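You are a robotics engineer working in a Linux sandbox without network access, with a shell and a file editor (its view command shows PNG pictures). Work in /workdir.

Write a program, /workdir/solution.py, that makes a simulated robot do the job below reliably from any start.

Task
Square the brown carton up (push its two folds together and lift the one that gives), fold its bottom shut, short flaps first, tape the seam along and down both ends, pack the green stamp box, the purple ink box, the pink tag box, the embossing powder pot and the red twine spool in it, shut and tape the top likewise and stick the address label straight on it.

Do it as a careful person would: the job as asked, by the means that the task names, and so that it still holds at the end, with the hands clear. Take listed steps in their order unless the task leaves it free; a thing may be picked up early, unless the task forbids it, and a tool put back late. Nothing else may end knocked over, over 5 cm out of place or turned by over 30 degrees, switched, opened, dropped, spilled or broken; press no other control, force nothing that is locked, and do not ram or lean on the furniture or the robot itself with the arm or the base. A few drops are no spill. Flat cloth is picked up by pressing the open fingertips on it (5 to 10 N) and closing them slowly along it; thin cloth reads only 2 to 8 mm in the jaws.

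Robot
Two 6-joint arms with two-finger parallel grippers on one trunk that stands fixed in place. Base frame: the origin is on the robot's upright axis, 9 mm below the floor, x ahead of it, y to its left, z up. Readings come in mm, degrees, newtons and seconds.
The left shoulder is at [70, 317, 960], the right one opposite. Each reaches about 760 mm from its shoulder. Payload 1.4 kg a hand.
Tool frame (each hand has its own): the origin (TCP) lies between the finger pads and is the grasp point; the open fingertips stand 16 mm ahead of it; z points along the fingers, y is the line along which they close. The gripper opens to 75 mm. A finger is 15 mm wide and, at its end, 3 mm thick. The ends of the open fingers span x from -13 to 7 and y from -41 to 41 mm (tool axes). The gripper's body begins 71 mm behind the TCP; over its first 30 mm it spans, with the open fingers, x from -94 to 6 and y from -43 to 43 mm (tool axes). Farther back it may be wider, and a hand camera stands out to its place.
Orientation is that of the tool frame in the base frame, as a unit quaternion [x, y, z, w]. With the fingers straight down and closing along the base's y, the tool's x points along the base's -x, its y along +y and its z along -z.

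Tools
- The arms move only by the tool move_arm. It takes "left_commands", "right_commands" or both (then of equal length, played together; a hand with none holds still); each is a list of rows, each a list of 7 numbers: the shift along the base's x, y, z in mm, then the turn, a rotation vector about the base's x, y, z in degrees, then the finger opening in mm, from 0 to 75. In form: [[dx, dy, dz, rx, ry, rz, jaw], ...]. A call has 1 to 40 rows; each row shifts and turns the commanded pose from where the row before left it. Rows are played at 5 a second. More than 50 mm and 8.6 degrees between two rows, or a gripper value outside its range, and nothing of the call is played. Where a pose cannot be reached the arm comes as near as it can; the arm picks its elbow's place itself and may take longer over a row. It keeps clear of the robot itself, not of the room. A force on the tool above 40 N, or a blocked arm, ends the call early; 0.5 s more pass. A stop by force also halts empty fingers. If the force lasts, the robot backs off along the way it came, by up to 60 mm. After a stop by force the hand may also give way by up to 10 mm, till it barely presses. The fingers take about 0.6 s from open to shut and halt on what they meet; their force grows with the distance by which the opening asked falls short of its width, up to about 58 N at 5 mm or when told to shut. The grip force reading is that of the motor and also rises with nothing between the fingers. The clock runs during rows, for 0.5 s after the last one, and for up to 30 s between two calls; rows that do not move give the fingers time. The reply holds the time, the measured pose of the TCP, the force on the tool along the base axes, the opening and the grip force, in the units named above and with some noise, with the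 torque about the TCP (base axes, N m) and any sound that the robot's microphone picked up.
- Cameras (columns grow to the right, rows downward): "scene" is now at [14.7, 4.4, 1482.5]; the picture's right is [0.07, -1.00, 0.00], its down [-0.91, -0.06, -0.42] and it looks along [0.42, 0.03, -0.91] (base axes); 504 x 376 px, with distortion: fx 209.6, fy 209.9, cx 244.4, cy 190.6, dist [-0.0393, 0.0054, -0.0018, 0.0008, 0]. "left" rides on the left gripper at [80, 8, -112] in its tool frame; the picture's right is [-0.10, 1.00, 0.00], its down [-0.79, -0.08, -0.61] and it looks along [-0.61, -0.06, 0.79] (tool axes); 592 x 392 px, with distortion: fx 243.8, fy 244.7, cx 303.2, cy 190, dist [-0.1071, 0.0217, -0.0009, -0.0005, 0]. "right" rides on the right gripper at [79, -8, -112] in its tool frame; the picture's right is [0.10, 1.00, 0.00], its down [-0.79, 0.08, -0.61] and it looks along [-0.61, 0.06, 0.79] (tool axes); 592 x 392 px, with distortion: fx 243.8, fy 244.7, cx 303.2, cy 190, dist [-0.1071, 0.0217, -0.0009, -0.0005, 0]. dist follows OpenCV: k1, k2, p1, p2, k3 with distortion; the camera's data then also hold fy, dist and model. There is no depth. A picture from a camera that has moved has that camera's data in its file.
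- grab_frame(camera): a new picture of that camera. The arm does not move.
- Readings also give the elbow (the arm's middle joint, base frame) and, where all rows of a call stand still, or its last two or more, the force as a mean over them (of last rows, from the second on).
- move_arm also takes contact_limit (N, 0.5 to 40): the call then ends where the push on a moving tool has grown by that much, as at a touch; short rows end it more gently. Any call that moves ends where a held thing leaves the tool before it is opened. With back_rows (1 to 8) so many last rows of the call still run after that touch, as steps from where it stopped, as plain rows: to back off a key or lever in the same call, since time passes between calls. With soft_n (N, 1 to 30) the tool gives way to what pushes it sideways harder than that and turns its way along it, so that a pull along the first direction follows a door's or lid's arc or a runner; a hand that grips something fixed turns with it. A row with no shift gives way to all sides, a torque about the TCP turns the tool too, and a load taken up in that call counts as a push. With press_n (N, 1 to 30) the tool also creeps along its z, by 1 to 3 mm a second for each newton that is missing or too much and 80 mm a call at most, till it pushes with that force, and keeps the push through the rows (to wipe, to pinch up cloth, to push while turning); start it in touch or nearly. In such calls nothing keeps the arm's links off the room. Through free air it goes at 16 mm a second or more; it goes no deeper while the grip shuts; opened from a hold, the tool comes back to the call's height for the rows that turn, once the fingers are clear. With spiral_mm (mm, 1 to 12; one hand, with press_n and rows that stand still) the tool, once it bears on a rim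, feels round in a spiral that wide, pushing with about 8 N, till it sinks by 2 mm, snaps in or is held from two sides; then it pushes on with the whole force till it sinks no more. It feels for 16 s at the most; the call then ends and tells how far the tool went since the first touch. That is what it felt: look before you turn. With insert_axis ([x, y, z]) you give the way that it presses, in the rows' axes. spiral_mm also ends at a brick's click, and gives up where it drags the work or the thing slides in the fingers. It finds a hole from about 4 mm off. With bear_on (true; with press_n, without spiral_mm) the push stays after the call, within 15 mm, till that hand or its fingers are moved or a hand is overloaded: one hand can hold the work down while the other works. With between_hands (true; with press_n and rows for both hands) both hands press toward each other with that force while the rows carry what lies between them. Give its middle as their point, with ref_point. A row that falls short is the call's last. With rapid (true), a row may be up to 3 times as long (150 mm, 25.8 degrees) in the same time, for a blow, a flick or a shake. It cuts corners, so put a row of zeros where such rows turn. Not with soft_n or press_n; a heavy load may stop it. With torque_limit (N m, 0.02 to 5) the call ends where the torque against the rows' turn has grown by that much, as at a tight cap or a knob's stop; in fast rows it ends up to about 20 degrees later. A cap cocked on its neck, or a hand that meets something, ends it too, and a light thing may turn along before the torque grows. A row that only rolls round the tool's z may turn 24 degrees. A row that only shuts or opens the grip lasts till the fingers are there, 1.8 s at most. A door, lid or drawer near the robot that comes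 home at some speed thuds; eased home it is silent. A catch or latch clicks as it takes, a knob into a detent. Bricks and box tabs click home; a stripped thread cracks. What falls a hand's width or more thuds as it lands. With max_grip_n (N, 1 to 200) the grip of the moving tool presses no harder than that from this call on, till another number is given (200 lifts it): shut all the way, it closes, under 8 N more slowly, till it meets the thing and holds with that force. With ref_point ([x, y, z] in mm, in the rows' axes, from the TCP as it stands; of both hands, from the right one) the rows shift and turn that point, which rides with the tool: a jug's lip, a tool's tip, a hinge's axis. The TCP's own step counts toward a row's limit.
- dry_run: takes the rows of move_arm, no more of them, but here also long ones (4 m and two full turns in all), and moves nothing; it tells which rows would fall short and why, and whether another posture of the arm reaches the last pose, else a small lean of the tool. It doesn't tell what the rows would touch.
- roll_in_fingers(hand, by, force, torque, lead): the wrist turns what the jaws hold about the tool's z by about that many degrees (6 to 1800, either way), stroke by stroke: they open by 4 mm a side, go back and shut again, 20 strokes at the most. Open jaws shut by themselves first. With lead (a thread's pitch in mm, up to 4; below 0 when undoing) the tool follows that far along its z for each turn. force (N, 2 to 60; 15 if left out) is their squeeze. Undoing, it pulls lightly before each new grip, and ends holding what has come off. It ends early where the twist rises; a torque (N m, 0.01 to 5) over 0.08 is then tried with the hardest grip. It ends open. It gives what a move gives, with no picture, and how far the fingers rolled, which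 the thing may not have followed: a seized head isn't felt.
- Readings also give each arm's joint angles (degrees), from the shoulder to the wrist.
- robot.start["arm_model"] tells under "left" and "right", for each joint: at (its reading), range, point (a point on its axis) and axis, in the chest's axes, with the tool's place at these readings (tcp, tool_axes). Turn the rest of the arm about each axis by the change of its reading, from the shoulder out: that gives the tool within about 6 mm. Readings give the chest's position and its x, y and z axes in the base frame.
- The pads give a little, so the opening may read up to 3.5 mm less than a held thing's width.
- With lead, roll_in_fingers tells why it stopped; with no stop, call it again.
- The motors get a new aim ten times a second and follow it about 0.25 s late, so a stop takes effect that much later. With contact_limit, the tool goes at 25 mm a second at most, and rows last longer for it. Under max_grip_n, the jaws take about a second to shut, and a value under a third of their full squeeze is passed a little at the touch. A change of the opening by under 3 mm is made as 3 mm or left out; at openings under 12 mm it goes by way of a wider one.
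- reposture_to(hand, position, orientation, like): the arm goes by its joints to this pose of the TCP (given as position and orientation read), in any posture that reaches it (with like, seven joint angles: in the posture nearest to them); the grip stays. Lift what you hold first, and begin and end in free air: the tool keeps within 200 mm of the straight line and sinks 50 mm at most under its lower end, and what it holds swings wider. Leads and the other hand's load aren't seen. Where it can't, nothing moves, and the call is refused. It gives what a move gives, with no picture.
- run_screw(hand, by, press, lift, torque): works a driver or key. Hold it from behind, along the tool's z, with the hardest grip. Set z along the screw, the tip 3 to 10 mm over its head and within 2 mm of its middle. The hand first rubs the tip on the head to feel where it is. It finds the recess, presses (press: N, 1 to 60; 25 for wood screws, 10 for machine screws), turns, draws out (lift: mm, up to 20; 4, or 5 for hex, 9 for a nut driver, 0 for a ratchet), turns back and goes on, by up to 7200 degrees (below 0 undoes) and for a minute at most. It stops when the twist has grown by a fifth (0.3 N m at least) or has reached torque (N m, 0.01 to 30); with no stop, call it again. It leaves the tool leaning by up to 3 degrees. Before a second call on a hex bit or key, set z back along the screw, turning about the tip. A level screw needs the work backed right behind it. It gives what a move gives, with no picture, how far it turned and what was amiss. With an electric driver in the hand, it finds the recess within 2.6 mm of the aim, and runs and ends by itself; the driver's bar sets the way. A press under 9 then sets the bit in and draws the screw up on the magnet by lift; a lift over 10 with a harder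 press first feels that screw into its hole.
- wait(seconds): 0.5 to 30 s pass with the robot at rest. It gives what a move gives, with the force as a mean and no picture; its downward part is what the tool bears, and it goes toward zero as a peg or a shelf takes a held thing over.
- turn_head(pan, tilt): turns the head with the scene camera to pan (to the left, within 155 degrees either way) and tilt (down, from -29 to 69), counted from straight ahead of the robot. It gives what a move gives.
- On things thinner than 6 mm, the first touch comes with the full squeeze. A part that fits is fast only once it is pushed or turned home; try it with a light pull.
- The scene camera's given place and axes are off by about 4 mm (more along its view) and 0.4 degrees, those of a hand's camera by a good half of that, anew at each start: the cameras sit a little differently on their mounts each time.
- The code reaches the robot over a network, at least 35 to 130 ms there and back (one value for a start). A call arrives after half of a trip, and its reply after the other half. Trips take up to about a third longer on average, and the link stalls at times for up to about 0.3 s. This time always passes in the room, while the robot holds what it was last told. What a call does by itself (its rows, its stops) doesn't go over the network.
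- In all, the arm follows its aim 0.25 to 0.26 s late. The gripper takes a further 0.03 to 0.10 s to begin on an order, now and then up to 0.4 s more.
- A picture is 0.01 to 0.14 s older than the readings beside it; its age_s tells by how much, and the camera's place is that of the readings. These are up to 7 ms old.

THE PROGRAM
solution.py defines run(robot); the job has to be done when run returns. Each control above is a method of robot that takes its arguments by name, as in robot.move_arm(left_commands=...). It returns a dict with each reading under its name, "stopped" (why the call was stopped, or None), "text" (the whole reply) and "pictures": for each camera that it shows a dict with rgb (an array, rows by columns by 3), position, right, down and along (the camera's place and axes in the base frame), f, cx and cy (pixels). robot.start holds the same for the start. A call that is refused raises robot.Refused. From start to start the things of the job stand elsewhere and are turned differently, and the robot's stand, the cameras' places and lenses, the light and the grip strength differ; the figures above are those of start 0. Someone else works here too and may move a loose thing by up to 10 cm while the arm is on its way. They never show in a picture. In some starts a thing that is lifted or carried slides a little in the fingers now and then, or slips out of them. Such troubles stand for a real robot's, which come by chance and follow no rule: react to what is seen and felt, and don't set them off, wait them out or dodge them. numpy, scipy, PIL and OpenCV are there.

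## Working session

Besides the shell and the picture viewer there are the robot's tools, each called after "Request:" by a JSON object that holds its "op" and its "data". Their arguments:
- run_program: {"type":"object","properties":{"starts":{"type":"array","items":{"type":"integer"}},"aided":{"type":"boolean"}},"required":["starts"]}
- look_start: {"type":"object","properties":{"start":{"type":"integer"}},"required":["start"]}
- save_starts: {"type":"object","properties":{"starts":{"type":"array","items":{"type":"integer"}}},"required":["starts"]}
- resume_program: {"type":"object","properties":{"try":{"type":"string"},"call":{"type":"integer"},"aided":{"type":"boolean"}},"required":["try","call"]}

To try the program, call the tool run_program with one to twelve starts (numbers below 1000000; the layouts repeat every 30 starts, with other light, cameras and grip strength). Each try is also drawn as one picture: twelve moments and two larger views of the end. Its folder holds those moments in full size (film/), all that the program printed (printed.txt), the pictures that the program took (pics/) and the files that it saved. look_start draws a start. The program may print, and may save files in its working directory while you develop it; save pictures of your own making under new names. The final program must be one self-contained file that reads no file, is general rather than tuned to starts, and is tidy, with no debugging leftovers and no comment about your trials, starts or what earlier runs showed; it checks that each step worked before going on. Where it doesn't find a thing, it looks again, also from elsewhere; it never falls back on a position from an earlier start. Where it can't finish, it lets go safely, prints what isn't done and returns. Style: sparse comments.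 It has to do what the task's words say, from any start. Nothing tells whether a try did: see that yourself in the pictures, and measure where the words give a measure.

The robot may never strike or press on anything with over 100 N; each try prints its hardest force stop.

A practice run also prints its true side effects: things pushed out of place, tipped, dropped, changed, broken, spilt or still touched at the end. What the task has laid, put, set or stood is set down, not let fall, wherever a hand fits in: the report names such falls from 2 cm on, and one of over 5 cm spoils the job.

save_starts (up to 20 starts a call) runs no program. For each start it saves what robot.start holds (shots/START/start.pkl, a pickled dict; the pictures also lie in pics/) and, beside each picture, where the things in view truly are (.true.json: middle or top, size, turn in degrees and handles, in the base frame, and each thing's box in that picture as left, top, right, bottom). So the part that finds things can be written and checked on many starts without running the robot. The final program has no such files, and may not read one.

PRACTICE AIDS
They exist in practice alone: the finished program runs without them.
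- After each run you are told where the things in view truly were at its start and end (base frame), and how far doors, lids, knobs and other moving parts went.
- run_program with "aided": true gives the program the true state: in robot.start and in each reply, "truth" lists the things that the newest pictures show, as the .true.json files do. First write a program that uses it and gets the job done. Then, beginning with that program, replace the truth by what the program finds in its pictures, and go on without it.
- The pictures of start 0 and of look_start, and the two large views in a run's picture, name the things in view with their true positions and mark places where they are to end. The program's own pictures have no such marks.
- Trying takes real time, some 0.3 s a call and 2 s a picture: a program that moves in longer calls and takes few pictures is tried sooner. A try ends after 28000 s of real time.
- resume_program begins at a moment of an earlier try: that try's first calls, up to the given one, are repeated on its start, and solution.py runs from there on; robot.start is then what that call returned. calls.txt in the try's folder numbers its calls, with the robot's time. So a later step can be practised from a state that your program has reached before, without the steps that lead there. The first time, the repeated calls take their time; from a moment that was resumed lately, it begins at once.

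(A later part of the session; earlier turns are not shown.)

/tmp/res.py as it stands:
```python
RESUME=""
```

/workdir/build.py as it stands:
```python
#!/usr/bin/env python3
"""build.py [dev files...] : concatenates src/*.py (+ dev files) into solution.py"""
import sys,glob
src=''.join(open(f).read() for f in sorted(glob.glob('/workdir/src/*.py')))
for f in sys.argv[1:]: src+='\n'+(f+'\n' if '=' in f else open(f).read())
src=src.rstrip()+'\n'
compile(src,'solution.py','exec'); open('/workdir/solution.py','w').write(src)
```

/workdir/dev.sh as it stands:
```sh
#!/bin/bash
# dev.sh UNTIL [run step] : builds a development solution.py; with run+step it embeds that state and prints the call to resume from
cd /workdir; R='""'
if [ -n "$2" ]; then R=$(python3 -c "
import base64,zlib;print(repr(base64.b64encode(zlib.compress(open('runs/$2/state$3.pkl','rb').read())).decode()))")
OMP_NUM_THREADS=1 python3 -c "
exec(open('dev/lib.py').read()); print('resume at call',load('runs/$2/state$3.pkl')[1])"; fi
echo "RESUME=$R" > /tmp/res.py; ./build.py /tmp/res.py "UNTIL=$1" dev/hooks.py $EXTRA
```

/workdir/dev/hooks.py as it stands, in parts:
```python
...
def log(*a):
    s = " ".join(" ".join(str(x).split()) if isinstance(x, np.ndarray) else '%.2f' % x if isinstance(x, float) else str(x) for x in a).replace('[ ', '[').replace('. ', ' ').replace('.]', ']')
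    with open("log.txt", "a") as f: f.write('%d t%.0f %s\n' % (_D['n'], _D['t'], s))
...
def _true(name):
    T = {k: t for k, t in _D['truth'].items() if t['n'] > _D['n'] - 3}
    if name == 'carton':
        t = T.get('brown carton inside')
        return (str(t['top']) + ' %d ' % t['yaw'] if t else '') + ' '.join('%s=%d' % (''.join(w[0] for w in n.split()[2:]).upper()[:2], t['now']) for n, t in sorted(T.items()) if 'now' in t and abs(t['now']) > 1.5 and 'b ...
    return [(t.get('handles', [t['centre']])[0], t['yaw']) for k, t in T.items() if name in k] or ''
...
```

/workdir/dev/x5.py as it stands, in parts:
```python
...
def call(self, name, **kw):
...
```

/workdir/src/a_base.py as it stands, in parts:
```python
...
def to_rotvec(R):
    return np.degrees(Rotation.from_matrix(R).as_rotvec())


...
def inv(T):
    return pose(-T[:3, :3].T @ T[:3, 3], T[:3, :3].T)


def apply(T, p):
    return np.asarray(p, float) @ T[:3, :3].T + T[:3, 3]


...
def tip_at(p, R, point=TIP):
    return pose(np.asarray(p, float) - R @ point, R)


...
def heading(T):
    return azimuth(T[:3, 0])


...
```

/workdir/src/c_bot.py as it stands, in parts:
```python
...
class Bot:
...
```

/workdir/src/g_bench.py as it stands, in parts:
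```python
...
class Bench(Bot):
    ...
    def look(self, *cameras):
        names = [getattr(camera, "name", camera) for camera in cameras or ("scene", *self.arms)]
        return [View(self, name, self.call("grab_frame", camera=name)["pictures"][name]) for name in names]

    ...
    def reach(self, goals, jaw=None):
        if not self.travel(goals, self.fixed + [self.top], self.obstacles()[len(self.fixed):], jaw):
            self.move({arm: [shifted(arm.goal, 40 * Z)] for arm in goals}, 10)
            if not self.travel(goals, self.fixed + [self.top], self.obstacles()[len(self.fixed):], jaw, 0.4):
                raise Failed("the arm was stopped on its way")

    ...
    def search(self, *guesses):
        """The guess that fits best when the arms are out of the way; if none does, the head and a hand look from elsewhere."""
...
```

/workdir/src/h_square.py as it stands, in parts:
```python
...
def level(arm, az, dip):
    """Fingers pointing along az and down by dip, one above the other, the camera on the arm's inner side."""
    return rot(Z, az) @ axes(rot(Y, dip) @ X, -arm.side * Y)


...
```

```bash
cd /workdir && cat src/g_bench.py
```

```text
# ---------------------------------------------------------------- the bench

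PARKED = 0, -12, 75, 80, 55, 60
SURVEY = [(0, -5, 130, 45, 55, -70), (0, 35, 80, 70, 50, -100), (20, -10, 135, -5, 15, -95), (20, 0, 80, 60, 20, -90),
          (15, 35, 45, 70, -20, -65), (40, 0, 110, 35, -45, -100), (20, 35, 95, 15, -30, -95), (45, 15, 140, -25, -50, -55),
          (20, 10, 95, 50, 0, 0), (0, -20, 115, 65, 0, 0), (0, 25, 50, 80, 40, 20), (35, 10, 60, 75, -10, 40),
          (25, 45, 60, 65, -25, 65), (30, -5, 140, -5, -15, 90), (15, 35, 100, -10, 25, 55), (5, 5, 145, -30, 40, 80),
          (10, 30, 80, 25, 50, 100), (5, -10, 120, 35, 55, 90)]
ROBOT_BODY = [Solid(np.eye(4), (0, 0, 800), (304, 820, 150)), Solid(np.eye(4), (-20, 0, 1200), (130, 130, 800))]
FREE_DEPTH = 435


def table_edge(views, z, solids):
    """A frame on the table's front edge, with x pointing into the table; the edges of these solids don't count."""
    lines = grid(np.arange(170, 440, 4), np.arange(-25, 25.1, 0.5))
    (s, c), along, score = sincos(lines[:, 1:]), np.arange(-280, 420, 20), 0
    bands = [np.stack([lines[:, :1] + depth * c - along * s, depth * s + along * c, 0 * along * c + z], -1) for depth in (-5, 5, 16)]
    for view in views:
        image = np.float32(np.where(view.clear, view.colours.light - view.colours.strength, np.nan))
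        outside, inside, farther = (lookup(image, view.project(band)) for band in bands)
        bare = np.min([solid.entry(view.eye, bands[1]) for solid in solids] + [ROBOT_BODY[0].entry(view.eye, bands[0] - 6 * X)], 0) > 1
        score += np.nan_to_num(bare * np.clip(inside - outside - abs(inside - farther), 0, 0.25)).mean(1)
    x, yaw = lines[score.argmax()]
    return frame(x, 0, z, yaw)


class Bench(Bot):
    """The robot with what it knows of the table and the things on it."""

    def __init__(self, robot):
        super().__init__(robot)
        self.things, self.goods, self.table = [], [], 740
        self.fixed, self.top = ROBOT_BODY, Solid(np.eye(4), (700, 0, self.table - 20), (1000, 2000, 200))

    @property
    def carton(self):
        return self.things[0]

    def look(self, *cameras):
        names = [getattr(camera, "name", camera) for camera in cameras or ("scene", *self.arms)]
        return [View(self, name, self.call("grab_frame", camera=name)["pictures"][name]) for name in names]

    def obstacles(self, *ignored):
        ignored += self.left.thing, self.right.thing
        return self.fixed + [solid for thing in self.things if thing not in ignored for solid in thing.bulk]

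    def reach(self, goals, jaw=None):
        if not self.travel(goals, self.fixed + [self.top], self.obstacles()[len(self.fixed):], jaw):
            self.move({arm: [shifted(arm.goal, 40 * Z)] for arm in goals}, 10)
            if not self.travel(goals, self.fixed + [self.top], self.obstacles()[len(self.fixed):], jaw, 0.4):
                raise Failed("the arm was stopped on its way")

    def reach_both(self, goal_of, jaw=0):
        self.reach({arm: goal_of(arm) for arm in self.arms}, jaw)

    def park(self, *arms):
        self.reach({arm: arm.kin.fk(arm.mirrored(PARKED)) for arm in arms or self.arms})

    def overlook(self, place):
        """A picture of a place from the nearer free hand, high above it."""
        arm = min((arm for arm in self.arms if not arm.thing), key=lambda arm: norm(arm.kin.base - place))
        out = rot(Z, arm.bearing(place)) @ X
        tip = vec(*(arm.kin.base + np.clip((place - arm.kin.base) @ out - 130, 230, 420) * out)[:2], self.table + 280)
        self.reach({arm: tip_at(tip, axes(place - 60 * out - tip, -out))}, 0)
        views = self.look(arm)
        self.park(arm)
        return views

    def search(self, *guesses):
        """The guess that fits best when the arms are out of the way; if none does, the head and a hand look from elsewhere."""
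        self.both(lambda arm: [shifted(arm.goal, 70 * Z)], speed=20)
        self.park()
        small = guesses[0] in self.goods
        for pan in 0, 25, -25:
            views = self.overlook(guesses[0].values[:3] + 4 * pan * Y) if pan or small else []
            if not small:
                self.call("turn_head", pan=pan, tilt=55)
                views += self.look()
                self.call("turn_head", pan=0, tilt=55)
            found = [guess for guess in guesses if guess.fit_anyhow(views, (110 if small else 200) + 5 * abs(pan))]
            if found:
                return max(found, key=lambda guess: guess.score)
        raise Failed(f"the {guesses[0].name} is not to be seen")

    def find(self, thing, *cameras, **options):
        if not thing.fit(self.look(*cameras), **options):
            self.search(thing)
            thing.fit(self.look(*cameras), **options)

    def approach(self, thing, hover, *cameras, jaw=0):
        """Brings the hands near a thing, and follows it if it turns out to lie elsewhere."""
        if thing.lost:
            self.search(thing)
        for _ in range(4):
            before = thing.frame
            self.reach(hover(), jaw)
            if not thing.fit(self.look(*cameras)):
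                self.search(thing)
                self.reach(hover(), jaw)
            if norm((thing.frame - before)[:2, 3]) < 12 and norm(turn_between(before, thing.frame)) < 6:
                return
        raise Failed(f"the {thing.name} does not stay in place")

    def gauge(self, arm, *cameras, droop=2):
        """Measures how the held thing lies in the fingers; False if it isn't seen there."""
        def lie(slip):
            return T @ pose(slip[:3], from_rotvec(slip[3:])) @ inv(arm.grasp)

        def shape(slip):
            return arm.thing.parts(lie(slip))

        views, T, fits = self.look(*cameras), arm.pose, {}
        for turn in sorted(range(-49, 50, 7), key=abs):
            slip = refine(views, shape, vec(0, 0, 0, 0, turn, 0), vec(5, 1, 5, droop, 5, 2), 7)
            fits[agreement(views, shape(slip))] = slip
            if len(fits) > 2 and max(fits) > 0.44:
                break
        log("  gauge", max(fits), fits[max(fits)]); snap(views, shape(fits[max(fits)]))
        if max(fits) > 0.33:
            arm.hold_as(inv(lie(fits[max(fits)])) @ T)
        return max(fits)

    def insist(self, action, *arguments):
        for last in False, False, False, True:
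            try:
                return action(*arguments)
            except Failed as trouble:
                log("  TROUBLE", trouble)
                if last:
                    raise

    def depth(self, points):
        return apply(inv(self.edge), points[..., :3])[..., 0]

    def survey(self):
        self.call("turn_head", pan=0, tilt=55)
        views = []
        for posture in SURVEY:
            self.reach_both(lambda arm: arm.kin.fk(arm.mirrored(posture)))
            views += self.look(*self.arms)
        self.park()
        views += self.look()
        calibrate(self, views)
        for arm in self.arms:
            arm.goal = arm.pose
            arm.track = arm.kin.solve(arm.goal)[0]
        self.take_stock(views)

    def take_stock(self, views):
        def best_for(thing, count):
            corners = np.vstack([solid.corners for solid in thing.solids])
            return sorted(views, key=lambda v: v.sees(corners) @ ((corners - v.eye)[:, 2] / norm(corners - v.eye) ** 2))[:count]

        def discover(thing, first, reach):
            if not thing.fit(first, reach, 180) and not thing.fit(best_for(thing, 6), reach + 80, 180):
                self.search(thing)
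            self.things.append(thing)
            return thing

        def measure(thing):
            thing.values = refine(best_for(thing, 8), thing.shape, thing.values, thing.spread + (0, 0, 8, 0), 5)

        scene, self.things = [view for view in views if not view.arm], []
        self.flat = flat = discover(Thing("carton", flat_shape, (460, 80, self.table, -90), 14), scene, 300)
        flat.skew = 88
        measure(flat)
        if slit_darkness(best_for(flat, 8), flat.frame, 30) > slit_darkness(best_for(flat, 8), flat.frame, -30):
            flat.values[3] += 180
        measure(flat)
        x, y, self.table = flat.values[:3]
        self.gun = discover(tape_gun((x - 80, y - 300, self.table + 29, 0)), scene, 220)
        self.feeder = discover(Thing("label feeder", feeder_shape, (x + 40, y - 460, self.table + 76, 0), 10), scene, 220)
        self.tray = discover(Thing("tray", tray_shape, (x, y + 350, self.table, 0), 12), scene, 240)
        for thing in self.gun, self.feeder:
            measure(thing)
        self.fence(table_edge(scene + best_for(flat, 3), self.table, flat.solids + self.tray.solids))
        self.goods = goods(self.tray.values + (0, 0, 6, 0))
        for thing in self.goods:
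            discover(thing, scene + best_for(self.tray, 3), 150)

    def fence(self, edge):
        """Keeps the arms off the table, its far part and whatever lies beyond the label feeder."""
        self.edge, side = edge, apply(inv(edge), self.feeder.values[:3])[1] - 160
        self.top = Solid(edge, (500, 0, -100), (1000, 3000, 200))
        self.fixed = ROBOT_BODY + [Solid(edge @ pose(FREE_DEPTH * X, rot(Y, 12)), (100, 0, 150), (200, 3000, 400)),
                                   Solid(edge, (0, side - 100, 0), (3000, 200, 3000))]
```

```bash
cd /workdir && cat src/f_things.py; cat dev/x5.py
```

```text
# ---------------------------------------------------------------- the things

BOARD, FLAP, HALF_LENGTH, HALF_WIDTH, HALF_HEIGHT = 3.2, 76, 106.6, 76.6, 50.5
GUN_RESTS = [pose(up * Z, rot(Y, pitch) @ rot(X, roll)) for up, pitch, roll in ((0, 0, 0), (3, -21, -90), (-12, -7, 90), (-3, 0, 180))]
DRUM_RESTS = [pose((-20, 0, 20), rot(Y, 90)), pose(39 * Z, rot(Y, 180))]


def flat_shape(T):
    """The flat carton about its middle on the table; the fold that gives is at +x."""
    lift = rot(Y, -2)
    panels = (T @ pose((-75, 0, 1.6)), 210), (T @ pose((105, 0, 4.2), lift), 150), \
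             (T @ pose((-105, 0, 7.5), lift), 150), (T @ pose((75, 0, 10.1)), 210)
    return [Solid(P, (0, 0, 0), size) for P, length in panels
            for size in ((length, 101, BOARD), (length - 4, 253 if length > 200 else 246, BOARD))]


def slit_darkness(views, T, x):
    points = apply(T, grid((-110, -90, -70, 70, 90, 110), x + np.arange(-9, 10), [11])[:, (1, 0, 2)]).reshape(6, -1, 3)
    light = np.vstack([lookup(view.colours.light, view.project(points))[view.sees(points).all(1)] for view in views])
    return np.mean(np.median(light, 1) - light.min(1))


def gun_shape(T):
    """About the middle of the handle; x toward the roller, y toward the roll."""
    return [Solid(T, (5, 0, 0), (130, 21, 35), "red"), Solid(T, (129, 26, 0), (110, 110, 48), "amber", DRUM),
            Solid(T, (129, 26, 0), (75, 75, 50), "red", DRUM), Solid(T, (234.5, -32.5, 0), (24, 24, 52), None, DRUM),
            Solid(T, (110, 21, -27), (110, 70, 5), None), Solid(T, (200, -15, 0), (50, 30, 50), None)]


def toppled(shape, rest, T):
    return shape(T @ rest)


def label_shape(T):
    return [Solid(T, (0, 0, 0), (114, 76, 0.4), "white")]


def feeder_shape(T):
    """About the label's middle; the end that stands out over the feeder is at -x."""
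    return label_shape(T) + [Solid(T, (31, 0, -38.5), (108, 116, 75), "dark")]


def tray_shape(T):
    return [Solid(T, (0, 0, 5), (170, 280, 10))]


def box_shape(size, colour, T):
    length, width, height = size
    return [Solid(T, height / 2 * Z, size, colour + " white"), Solid(T, height * Z, (length, 0.38 * width, 0.3), colour)]


def plain_box_shape(size, colour, T):
    return [Solid(T, size[2] / 2 * Z, size, colour)]


def pot_shape(T):
    body, lid = (None, "dark") if T[2, 2] > 0.7 else ("gold white", "black dark" if T[2, 2] > -0.7 else None)
    return [Solid(T, 14 * Z, (40, 40, 28), body, DRUM), Solid(T, 33 * Z, (41, 41, 10), lid, DRUM)]


def spool_shape(T):
    return [Solid(T, 20 * Z, (37, 37, 34), "red", DRUM), Solid(T, 38.5 * Z, (40, 40, 3), "wood", DRUM)]


def tape_gun(place):
    return Thing("tape gun", gun_shape, place, 10, 360, toppled=[partial(toppled, gun_shape, rest) for rest in GUN_RESTS[1:]])


def goods(place):
    """In the order of packing."""
    def box(name, *size):
        sides = [partial(plain_box_shape, vec(*size)[order], name.split()[0]) for order in ([0, 2, 1], [1, 2, 0], [0, 1, 2])]
        return Thing(name, partial(box_shape, size, name.split()[0]), place, 6, toppled=sides)

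    def drum(name, shape, need):
        return Thing(name, shape, place, 5, 0, need, [partial(toppled, shape, rest) for rest in DRUM_RESTS])

    return [box("purple ink box", 70, 38, 26), box("pink tag box", 62, 42, 22), drum("embossing powder pot", pot_shape, 0.4),
            drum("red twine spool", spool_shape, 0.25), box("green stamp box", 66, 46, 30)]


class Carton(Thing):
    """The squared carton. Its x runs along the seam; its upper flaps are those at +x, +y, -x and -y."""

    def __init__(self, place, lying=True, bottom_shut=False):
        super().__init__("carton", None, (*place, 0, 0, 0, 0), 12, need=0.27)
        self.lying, self.bottom_shut, self.table = lying, bottom_shut, place[2]

    def shape(self, values):
        height = HALF_WIDTH * sincos(values[4])[1] + BOARD / 2 if self.lying else HALF_HEIGHT + (4 if self.bottom_shut else FLAP)
        T, skew = frame(*values[:4]) @ pose(height * Z, rot(X, -90 * self.lying)), rot(Z, values[4])
        flaps, rest = [], []
        for i, angle in enumerate(values[5:]):
            wall = T @ pose(R=rot(Z, 90 * i)) @ (pose(skew @ X * HALF_WIDTH) if i % 2 else pose(X * HALF_LENGTH, skew))
            width, half = (210, HALF_HEIGHT) if i % 2 else (150, HALF_HEIGHT - BOARD)
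            size = BOARD, width - 4, FLAP
            flaps.append(Solid(wall @ pose(half * Z, rot(Y, -angle)), FLAP / 2 * Z, size))
            rest.append(Solid(wall @ pose(-half * Z, rot(Y, 90 * self.bottom_shut)), -FLAP / 2 * Z, size))
            rest.append(Solid(wall, (0, 0, 0), (BOARD, width, 2 * half)))
        return flaps + rest

    @property
    def skew(self):
        return self.values[4]

    @property
    def flaps(self):
        return self.values[5:]

    @property
    def rim(self):
        return self.table + 2 * HALF_HEIGHT + (4 if self.bottom_shut else FLAP)

    @property
    def bulk(self):
        solids = self.solids
        corners = apply(inv(self.frame), np.vstack([solid.corners for solid in solids[4:]]))
        return solids[:4] + [Solid(self.frame, (corners.min(0) + corners.max(0)) / 2, np.ptp(corners, axis=0))]

    def scan_flap(self, views, i):
        def score(angle):
            solids = self.shape(np.where(np.arange(9) == 5 + i, angle, self.values))
            outlines = [Outline(view, solids, 5, only=i) for view in views]
            return sum((o.support(2) - np.where(o.inner, 0.2, 0.35)).sum() for o in outlines) - abs(angle - self.flaps[i]) / 8

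        self.flaps[i] = max(np.arange(-70, 96, 5), key=score)

    def fit(self, views, reach=110, turn=40, loose=()):
        self.spread = np.r_[10, 10, 1, 6, 1.5 if self.bottom_shut else 5, [10 if i in loose else 1.5 for i in range(4)]]
        before, self.values[2] = self.values, self.table
        if super().fit(views, reach, turn):
            for i in loose:
                self.scan_flap(views, i)
            self.values = refine(views, self.shape, self.values, self.spread, 3)
            self.score = agreement(views, self.solids)
        if self.score <= 0.39:
            self.values = before
        return self.score > 0.39


_call = Bot.call
def call(self, name, **kw):
    rows = kw.get('left_commands')
    if name == 'move_arm' and rows and 'right_commands' in kw and getattr(self, 'film', 0) and len(rows) > 9:
        for i in range(0, len(rows), 4):
            r = _call(self, name, **dict(kw, left_commands=rows[i:i + 4], right_commands=kw['right_commands'][i:i + 4]))
            self.look('scene'); t = _D['truth']
            log('   film', self.left.tip, self.right.tip, _true('carton'), *[(k[13:15], t[k]['centre']) for k in ('brown carton', 'brown carton back wall', 'brown carton left wall', 'brown carton right wall') if k in t and t[k]['n'] == _D['n']])
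        return r
    return _call(self, name, **kw)
Bot.call = call
_roll = Handling.roll
def roll(self, *a, **kw):
    _ap = self.approach
    def ap(*b, **k): _ap(*b, **k); self.film = 1
    self.approach = ap
    self.recognise = lambda *g: 1 / 0
    return _roll(self, *a, **kw)
Handling.roll = roll
```

```bash
cd /workdir && cat > dev/x8.py <<'E'
_grip = Bot.grip
def grip(self, arm, jaw, **kw):
    f = self.feeder.frame
    log('   before', apply(inv(f), arm.tip), to_rotvec((inv(f) @ arm.pose)[:3,:3]), _true('label'))
    L = self.left
    tip = apply(f, (-60, 200, 60))
    try:
        self.reach({L: tip_at(tip, level(L, heading(f) - 90, 0))}, 75)
    except Failed as e: log(e)
    log('  left', apply(inv(f), L.tip))
    self.look()
    for j in (20, 12, 6, 0):
        r = _grip(self, arm, j, **kw)
        rep = self.call('wait', seconds=0.5)
        log('   after', j, apply(inv(f), arm.tip), r, rep['right_ft_force'], _true('label'))
        self.look(L, arm)
    1/0
Bot.grip = grip
E
EXTRA=dev/x8.py ./dev.sh 9 085_start139 9
```

```text
resume at call 571
```

Request:
{"op": "resume_program", "data": {"try": "085_start139", "call": 571, "aided": true}}

```text
start 139: the program ran to its end; ended at 1090 s after 27 calls; force stops 1, the hardest at 50 N; side effects: order label is still touched; picture: runs/086_start139/film.png
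truly, at the start (base frame, mm): brown carton middle [368.0, 172.0, 733.0], turned -106.0 degrees; green stamp box middle [423.0, 560.0, 752.0], turned -3.0 degrees; brown carton inside top [325.0, 184.0, 810.0], turned -106.0 degrees; purple ink box middle [418.0, 472.0, 750.0], turned -3.0 degrees; pink tag box middle [414.0, 382.0, 748.0], turned -3.0 degrees; embossing powder pot middle [502.0, 514.0, 756.0], turned -3.0 degrees; red twine spool middle [498.0, 419.0, 757.0], turned -3.0 degrees; address label middle [396.0, -319.0, 806.0], turned -107.0 degrees; brown carton back bottom flap middle [242.0, 52.0, 742.0], turned to 0.0 degrees (shut 90.0, open 0.0); brown carton back wall middle [328.0, 28.0, 742.0], turned to 178.0 degrees (shut 90.0, open 0.0); brown carton back top flap middle [413.0, 4.0, 742.0], turned to 0.0 degrees (shut 90.0, open 0.0); brown carton front bottom flap middle [283.0, 196.0, 733.0], turned to 0.0 degrees (shut 90.0, open 0.0); brown carton left bottom flap middle [295.0, 224.0, 739.0], turned to 0.0 degrees (shut 90.0, open 0.0); brown carton left wall middle [376.0, 201.0, 739.0], turned to 2.0 degrees (shut 90.0, open 0.0); red tape gun middle [431.0, -143.0, 760.0], turned 2.0 degrees; brown carton front top flap middle [454.0, 148.0, 733.0], turned to 0.0 degrees (shut 90.0, open 0.0)
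truly, at the end (base frame, mm): brown carton middle [485.0, 14.0, 784.0], turned -147.0 degrees; address label middle [408.0, -321.0, 819.0], turned -107.0 degrees; label feeder middle [421.0, -327.0, 769.0], turned -107.0 degrees; red tape gun middle [438.0, -142.0, 760.0], turned 3.0 degrees; brown carton right top flap middle [385.0, 41.0, 831.0], turned to 89.8 degrees (shut 90.0, open 0.0); brown carton front top flap middle [464.0, 46.0, 834.0], turned to 90.1 degrees (shut 90.0, open 0.0); brown carton right wall middle [353.0, 20.0, 784.0], turned to 89.6 degrees (shut 90.0, open 0.0); brown carton back top flap middle [421.0, 111.0, 834.0], turned to 90.0 degrees (shut 90.0, open 0.0); brown carton back wall middle [400.0, 143.0, 783.0], turned to 90.4 degrees (shut 90.0, open 0.0); napkin middle [711.0, -308.0, 759.0], its own corners [[728.0, -229.0, 733.0], [809.0, -358.0, 738.0], [676.0, -410.0, 731.0], [581.0, -262.0, 732.0]], 31% lying open; carton leaflet middle [751.0, 89.0, 864.0], turned -88.0 degrees
truly, parts that move: brown carton back bottom flap turns from 90 (shut) to 0 (open) degrees: 0 at the start, -1.5 to 90.5 on the way, 89.9 at the end; brown carton back wall turns from 90 (shut) to 0 (open) degrees: 178 at the start, 45 to 178 on the way, 90.4 at the end; brown carton back top flap turns from 90 (shut) to 0 (open) degrees: 0 at the start, -1.1 to 90.6 on the way, 90 at the end; brown carton front bottom flap turns from 90 (shut) to 0 (open) degrees: 0 at the start, -1.4 to 90.3 on the way, 89.9 at the end; brown carton left bottom flap turns from 90 (shut) to 0 (open) degrees: 0 at the start, 0 to 96.5 on the way, 89.7 at the end; brown carton left wall turns from 90 (shut) to 0 (open) degrees: 2 at the start, 2 to 135 on the way,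 89.6 at the end; brown carton front top flap turns from 90 (shut) to 0 (open) degrees: 0 at the start, 0 to 90.3 on the way, 90.1 at the end; brown carton left top flap turns from 90 (shut) to 0 (open) degrees: 0 at the start, -93.8 to 94.2 on the way, 89.8 at the end
FAILED 9 598 ZeroDivisionError('division by zero')
```

```bash
cd /workdir && cut -c1-260 runs/086_start139/log.txt | grep -v "^ " | head -20; ls runs/086_start139/pics | grep png | tr '\n' ' '; python3 - <<'E'
import cv2,glob,numpy as np
fs=sorted(glob.glob('/workdir/runs/086_start139/pics/*.png'))
L=[f for f in fs if 'left' in f]; R=[f for f in fs if 'right' in f][1:]
ims=[cv2.imread(f) for f in L[-5:]]+[cv2.imread(f) for f in R[-5:]]
ims=[ims[i] for i in (0,2,4,5,7,9)]
cv2.imwrite('/workdir/v/m.png',np.vstack([np.hstack(ims[:3]),np.hstack(ims[3:])]))
E
```

```text
571 t0 STEP 9 stick the label on
571 t0   swing 14 149.15
574 t1070   fit label feeder ok 0.73 [391.2 -318.1 803.5 -17.1] d [-0.2 0.4 0.8 0.1] [([421.0, -327.0, 769.0], -107.0)]
578 t1076    before [-38.5 1.8 0.5] [101.1 92.5 26 ] [([396.0, -319.0, 806.0], -107.0), ([421.0, -327.0, 769.0], -107.0)]
579 t1080   !! {'the left forearm leant on something, up to 5 N': ''}
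579 t1080   left [-48.8 204.3 74 ]
583 t1081   !! {'the left forearm leant on something, up to 5 N': ''}
584 t1082   !! {'the left forearm leant on something, up to 5 N': ''}
584 t1082    after 20 [-39.4 0.3 -0.5] 20.00 [-0.7, 0.8, 0.9] [([396.0, -319.0, 807.0], -107.0), ([421.0, -327.0, 769.0], -107.0)]
587 t1084   !! {'the left forearm leant on something, up to 5 N': ''}
588 t1085   !! {'the left forearm leant on something, up to 5 N': ''}
588 t1085    after 12 [-41.5 0.3 -1.6] 12.80 [-4.0, 1.2, 2.4] [([396.0, -319.0, 808.0], -107.0), ([421.0, -327.0, 769.0], -107.0)]
591 t1087   !! {'stopped': 'stopped in row 2 (right hand): the held thing left the tool; the commanded pose is now the measured one', 'the left forearm leant on something, up to 6 N': '', 'stopped in row 2 (right hand)': 'the held thing left the tool; the comm
592 t1088    after 6 [-35.4 0.5 6.7] 6.40 [-3.4, 0.7, 3.4] [([403.0, -320.0, 813.0], -107.0), ([421.0, -327.0, 769.0], -107.0)]
595 t1089   !! {'stopped': 'stopped in row 2 (right hand): the force on the tool passed its limit at 50 N (the readings are from after the stop); the commanded pose is now the measured one', 'stopped in row 2 (right hand)': 'the force on the tool passed its li
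596 t1090    after 0 [-28.3 1.1 15.9] 0.00 [-2.1, 0.0, 3.6] [([408.0, -321.0, 819.0], -107.0), ([421.0, -327.0, 769.0], -107.0)]
598 t1090 FAILED Traceback (most recent call last):
ZeroDivisionError: division by zero

626_scene.png 627_right.png 633_scene.png 634_left.png 635_right.png 638_left.png 639_right.png 642_left.png 643_right.png 646_left.png 647_right.png 650_left.png 651_right.png 
```

View /workdir/v/m.png

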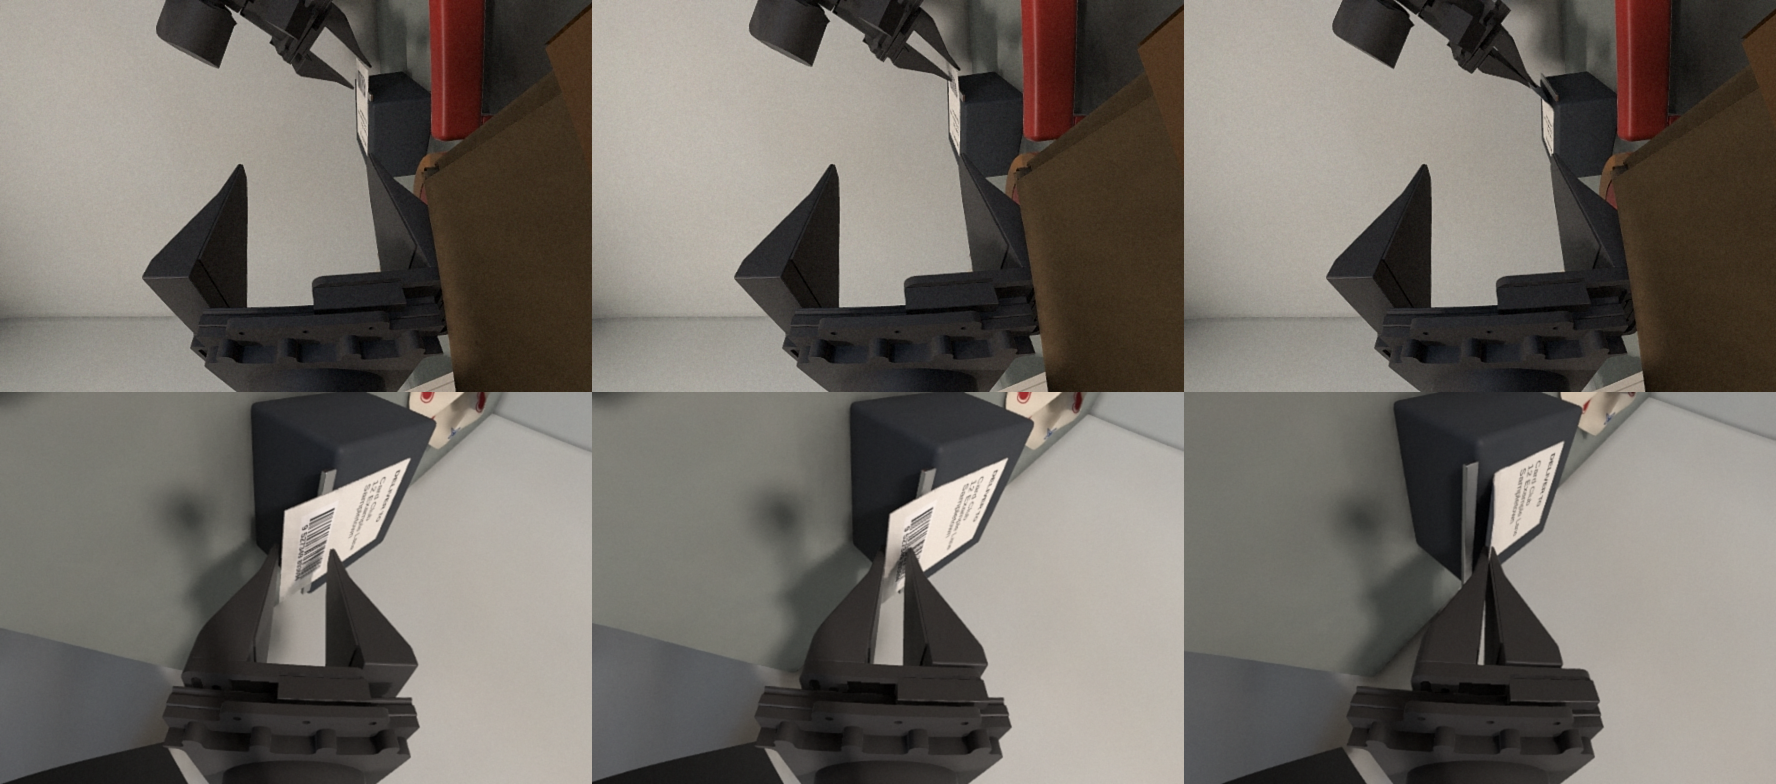

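```bash
cd /workdir && python3 - <<'E'
import glob,re
n9=0
for f in sorted(glob.glob('runs/0[5-9]*/log.txt')):
    if int(f[5:8])<59: continue
    step=None
    for l in open(f):
        m=re.search(r'STEP (\d+)',l)
        if m: step=m[1]; n9+=step=='9'
        m=re.search(r"'stopped': '([^']*)'",l)
        if m and 'held thing' not in m[1]: print(f[5:-8],step,l.split()[0],re.sub(r' \(the readings.*|the force on the tool passed its limit|; the commanded.*','',m[1]))
print(n9)
E
```

```text
060_start49 9 561 stopped in row 1 (right hand):  at 49 N
062_start27 9 688 stopped in row 13 (right hand): the arm was blocked (forearm on something outside)
062_start27 9 689 stopped in row 5 (right hand): the arm was blocked (forearm on something outside)
062_start27 9 690 stopped in row 5 (right hand): the arm was blocked (forearm on something outside)
062_start27 9 691 stopped in row 5 (right hand): the arm was blocked (forearm on something outside)
062_start27 9 692 stopped in row 3 (right hand): the arm was blocked
062_start27 9 693 stopped in row 5 (right hand): the arm was blocked (forearm on something outside)
062_start27 9 694 stopped in row 5 (right hand): the arm was blocked (forearm on something outside)
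062_start27 9 695 stopped in row 5 (right hand): the arm was blocked (forearm on something outside)
062_start28 9 581 stopped in row 13 (right hand): the arm was blocked
062_start28 9 585 stopped in row 4 (right hand): the arm was blocked (forearm on something outside)
062_start28 9 588 stopped in row 6 (right hand): the arm was blocked
062_start28 9 590 stopped in row 6 (right hand): the arm was blocked
063_start29 7 409 stopped in row 21 (left hand):  at 60 N
063_start29 7 416 stopped in row 21 (left hand):  at 59 N
063_start29 7 423 stopped in row 20 (right hand):  at 85 N
066_start42 8 595 stopped in row 9 (left hand): the arm was blocked
068_start42 1 90 stopped in row 19 (left hand):  at 40 N
070_start43 6 369 stopped in row 11 (left hand):  at 40 N
073_start54 1 133 stopped in row 8 (left hand):  at 40 N
073_start54 1 194 stopped in row 8 (left hand):  at 40 N
073_start54 1 227 stopped in row 10 (left hand):  at 40 N
073_start54 1 260 stopped in row 8 (left hand):  at 40 N
075_start54 1 90 stopped in row 11 (left hand):  at 40 N
075_start84 1 90 stopped in row 9 (left hand):  at 40 N
085_start139 9 579 stopped in row 2 (right hand):  at 60 N
085_start144 1 90 stopped in row 15 (left hand):  at 40 N
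086_start139 9 595 stopped in row 2 (right hand):  at 50 N
53
```

```bash
cd /workdir && cat final.py; ./final.py; awk 'length>120' solution.py | wc -l; awk 'length>130' solution.py | wc -l; wc solution.py; cat src/a_base.py src/b_kin.py
```

```text
#!/usr/bin/env python3
"""final.py : builds the tidy solution.py (no logging) and lints it a little"""
import glob,re,ast,collections,builtins,symtable
src=''.join(open(f).read() for f in sorted(glob.glob('/workdir/src/*.py')))
src=re.sub(r'(?m)^ +log\(.*\n','',src).rstrip()+'\n'
assert not re.search(r'(?<![.\w])(log|snap|_true)\(',src)
tree=ast.parse(src); open('/workdir/solution.py','w').write(src)
words=collections.Counter(re.findall(r'\w+',src))
for n in ast.walk(tree):
    if isinstance(n,(ast.FunctionDef,ast.ClassDef)) and words[n.name]<2: print('unused',n.name)
    if isinstance(n,ast.Name) and isinstance(n.ctx,ast.Store) and words[n.id]<2: print('unused',n.id)
    if isinstance(n,ast.Attribute) and isinstance(n.ctx,ast.Store) and not any(isinstance(m,ast.Attribute) and m.attr==n.attr and isinstance(m.ctx,ast.Load) for m in ast.walk(tree)): print('unread attr',n.attr)
    if isinstance(n,ast.FunctionDef):
        names=[m for m in ast.walk(n) if isinstance(m,ast.Name)]
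        read={m.id for m in names if isinstance(m.ctx,ast.Load)}
        for v in ({m.id for m in names}|{a.arg for a in n.args.args})-read-{'_','self'}: print('unread',n.name,v)
top=symtable.symtable(src,'s','exec'); known={s.get_name() for s in top.get_symbols() if s.is_assigned() or s.is_imported()}|set(dir(builtins))
def walk(t):
    for s in t.get_symbols():
        if s.is_global() and s.get_name() not in known: print('undefined',t.get_name(),s.get_name())
    for c in t.get_children(): walk(c)
walk(top)
print(src.count('\n'),'lines; longest',max(map(len,src.splitlines())))
unused run
unused __missing__
2217 lines; longest 149
60
20
  2217  13657 109298 solution.py
"""Squares a flat carton up, tapes its bottom, packs five goods, tapes its top and labels it."""

import itertools
import math
from functools import cached_property, partial

import cv2
import numpy as np
from scipy.linalg import block_diag
from scipy.optimize import least_squares
from scipy.sparse import coo_matrix
from scipy.sparse.csgraph import connected_components
from scipy.spatial.transform import Rotation

X, Y, Z = np.eye(3)


def vec(*v):
    return np.array(v, float)


def unit(v):
    return np.asarray(v, float) / np.linalg.norm(v)


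def rot(axis, deg):
    return cv2.Rodrigues(unit(axis) * math.radians(deg))[0]


def from_rotvec(deg):
    return cv2.Rodrigues(np.radians(np.asarray(deg, float)))[0]


def to_rotvec(R):
    return np.degrees(Rotation.from_matrix(R).as_rotvec())


def wrap(deg, period=360.0):
    return (deg + period / 2) % period - period / 2


def pose(p=(0, 0, 0), R=None):
    T = np.eye(4)
    T[:3, 3] = p
    if R is not None:
        T[:3, :3] = R
    return T


def inv(T):
    return pose(-T[:3, :3].T @ T[:3, 3], T[:3, :3].T)


def apply(T, p):
    return np.asarray(p, float) @ T[:3, :3].T + T[:3, 3]


def carried(T, balls):
    """Balls (centre and radius) as placed by one frame or many."""
    centres = balls[:, :3] @ np.swapaxes(T[..., :3, :3], -1, -2) + T[..., None, :3, 3]
    return np.concatenate([centres, 0 * centres[..., :1] + balls[:, 3:]], -1)


def shifted(T, d):
    return pose(T[:3, 3] + d, T[:3, :3])


def axes(z, x):
    """Tool axes with the fingers along z and the camera's side toward x."""
    z = unit(z)
    y = unit(np.cross(z, x))
    return np.column_stack([np.cross(y, z), y, z])


TIP = vec(0, 0, 16)
DOWN = axes(-Z, -X)


def tip_at(p, R, point=TIP):
    return pose(np.asarray(p, float) - R @ point, R)


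def frame(x, y, z, yaw):
    s, c = sincos(yaw)
    entries = np.broadcast_arrays(c, -s, 0, x, s, c, 0, y, 0, 0, 1, z, 0, 0, 0, 1)
    return np.stack(entries, -1).reshape(entries[0].shape + (4, 4))


def turned(T, deg):
    return T @ pose(R=rot(Z, deg))


def azimuth(v):
    return math.degrees(math.atan2(v[1], v[0]))


def heading(T):
    return azimuth(T[:3, 0])


def sincos(deg):
    return np.sin(np.radians(deg)), np.cos(np.radians(deg))


def turn_between(A, B):
    return to_rotvec(B[:3, :3] @ A[:3, :3].T)


def blend(A, B, s, point=TIP):
    R = from_rotvec(s * turn_between(A, B)) @ A[:3, :3]
    return tip_at((1 - s) * apply(A, point) + s * apply(B, point), R, point)


def norm(v):
    return np.linalg.norm(v, axis=-1)


def dot(a, b):
    return (a * b).sum(-1)


class Failed(Exception):
    pass


# ---------------------------------------------------------------- arm geometry

HAND_BALLS = np.array([[-44, 0, -166, 33], [-44, 0, -128, 33], [10, 4, -122, 9], [32, 6, -122, 9], [54, 8, -122, 9],
                       [84, 0, -120, 22]] + [[x, y, -86, 25] for x in (-12, -42, -72) for y in (-20, 20)], float)
FINGER_BALLS = np.array([[0, -1, 11, 5], [-4, -3, -2, 10], [-2, 0, -24, 13], [-24, 0, -26, 13],
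                         [-6, 11, -55, 18], [-38, 11, -55, 18], [-72, 11, -62, 18]], float)
ARM_RADII = np.array([36] * 5 + [44, 44] + [30] * 6 + [38, 32, 32], float)


class Kinematics:
    """A base yaw, three parallel pitch joints, then a wrist yaw and a roll whose axes meet."""

    USED = [0, 1, 3, 4, 5, 6]

    def __init__(self, start, hand):
        model = start["arm_model"][hand]
        T = pose(start["chest position"], np.array(start["chest axes"]).T)
        p, d = [], []
        for i, level in zip(self.USED, (0, 0, 90, 0, 90, 0)):
            point = np.array(model["point"][i])
            p.append(apply(T, point))
            d.append(T[:3, :3] @ model["axis"][i])
            R = rot(model["axis"][i], level - model["at"][i])
            T = T @ pose(point - R @ point, R)
        self.signs = np.sign([d[0][2], 1, 1, 1, d[4][2], d[5][0]])
        self.low, self.high = np.sort([self.angles(end) for end in np.array(model["range"]).T], 0)
        self.high[2] -= 6
        self.base, self.stand = vec(p[0][0], p[0][1], p[1][2]), np.eye(3)
        self.shoulder, self.upper, self.fore = p[1][0] - p[0][0], p[2][2] - p[1][2], p[3] - p[2]
        self.wrist = p[4][0] - p[3][0]
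        self.centre = axes(X, -Z).T @ (p[3] + self.wrist * X - apply(T, model["tcp"]))

    def angles(self, readings):
        return self.signs * (np.array(readings)[self.USED] - (0, 0, 0, 0, 90, 0))

    def chain(self, q):
        """Tool pose, a point on each joint's axis, the axes, and the forearm's root; for one posture or many."""
        q = np.asarray(q, float)[..., None]
        s, c = sincos(q[..., 0, :])
        ahead, left, up = self.stand.T
        out, side = c * ahead + s * left, c * left - s * ahead

        def pitched(deg):
            s, c = sincos(deg)
            return s * out + c * up, s * up - c * out

        shoulder = self.base + self.shoulder * out
        elbow = shoulder + self.upper * pitched(q[..., 1, :])[0]
        along, top = pitched(q[..., 1:3, :].sum(-2))
        root = elbow + self.fore[2] * top
        knuckle = root + self.fore[0] * along
        along, top = pitched(q[..., 1:4, :].sum(-2))
        wrist = knuckle + self.wrist * along
        s, c = sincos(q[..., 4, :])
        z, across = c * along + s * side, c * side - s * along
        s, c = sincos(q[..., 5, :])
        T = np.zeros(z.shape[:-1] + (4, 4))
        T[..., :3, :3] = np.stack([s * across - c * top, c * across + s * top, z], -1)
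        T[..., :3, 3] = wrist - T[..., :3, :3] @ self.centre
        T[..., 3, 3] = 1
        points = np.stack([self.base + 0 * z, shoulder, elbow, knuckle, wrist, wrist], -2)
        return T, points, np.stack([0 * z + up, side, side, side, top, z], -2), root

    def fk(self, q):
        return self.chain(q)[0]

    def torque(self, q, point, force):
        """Newton metres at the joints that make a point of the tool push with this force."""
        T, points, dirs, _ = self.chain(q)
        return dot(np.cross(apply(T, point) - points, force), dirs) / 1000

    def weight(self, q):
        """Newton metres at the joints that carry the arm itself."""
        T, points, dirs, _ = self.chain(q)
        masses = ((points[2], 15, 2), (points[3], 9, 3), (points[4], 7, 4), (apply(T, (-36, 0, -88)), 8, 6))
        return sum(dot(np.cross(p - points, w * Z), dirs) * (np.arange(6) < n) for p, w, n in masses) / 1000

    def solve(self, T):
        """Joint angles for one pose or many, and the degrees left to the nearest limit."""
        T = inv(pose(self.base, self.stand)) @ T
        x, z = T[..., :3, 0], T[..., :3, 2]
        W = T[..., :3, 3] + T[..., :3, :3] @ self.centre
        yaw = np.arctan2(W[..., 1], W[..., 0])
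        out = np.stack([np.cos(yaw), np.sin(yaw), 0 * yaw], -1)
        pitch = np.arctan2(-z[..., 2], dot(z, out))
        aside = np.arcsin(np.clip(dot(z, np.cross(Z, out)), -1, 1))
        under = -np.sin(pitch)[..., None] * out - np.cos(pitch)[..., None] * Z
        roll = np.arctan2(dot(np.cross(under, x), z), dot(under, x))
        r = dot(W, out) - self.shoulder - self.wrist * np.cos(pitch)
        h = W[..., 2] + self.wrist * np.sin(pitch)
        a, b, span = self.upper, norm(self.fore), np.hypot(r, h)
        bend = np.arccos(np.clip((span ** 2 - a * a - b * b) / (2 * a * b), -1, 1))
        shoulder = np.arctan2(r, h) - np.arctan2(b * np.sin(bend), a + b * np.cos(bend))
        elbow = bend + math.atan2(self.fore[2], self.fore[0])
        q = np.degrees(np.stack([yaw, shoulder, elbow, pitch - shoulder - elbow + np.pi / 2, aside, roll], -1))
        return q, np.minimum(np.minimum(q - self.low, self.high - q).min(-1), (a + b - span) / 1.5)

    def nearest(self, goal, point=TIP, margin=5):
        """The reachable pose most like the goal that has a point of the tool in the same place."""
        q, left = self.solve(goal)
        if left >= margin - 0.01:
            return goal
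        low, high = self.low + margin, self.high - margin
        low[2] = 34
        place = apply(goal, point)

        def miss(q):
            T = self.fk(q)
            return np.r_[apply(T, point) - place, 4 * (T - goal)[:3, :3].ravel()]

        return self.fk(least_squares(miss, np.clip(q, low + 0.1, high - 0.1), bounds=(low, high), ftol=1e-5).x)

    def balls(self, q, jaw, held=None):
        """Balls (centre and radius) that cover the arm, the hand and what it holds."""
        T, p, dirs, root = self.chain(q)
        arm = [p[..., 1, :] + s * (p[..., 2, :] - p[..., 1, :]) for s in np.linspace(0, 1, 6)]
        arm += [root + s * (p[..., 3, :] - root) for s in np.linspace(0, 1, 8)]
        arm += [p[..., 4, :] + d * dirs[..., 4, :] for d in (45, 74)]
        finger = FINGER_BALLS + (0, jaw / 2, 0, 0)
        hand = np.vstack([HAND_BALLS, finger, finger * (1, -1, 1, 1)] + ([] if held is None else [held]))
        arm = np.stack(arm, -2)
        return np.concatenate([np.concatenate([arm, 0 * arm[..., :1] + ARM_RADII[:, None]], -1), carried(T, hand)], -2)
```

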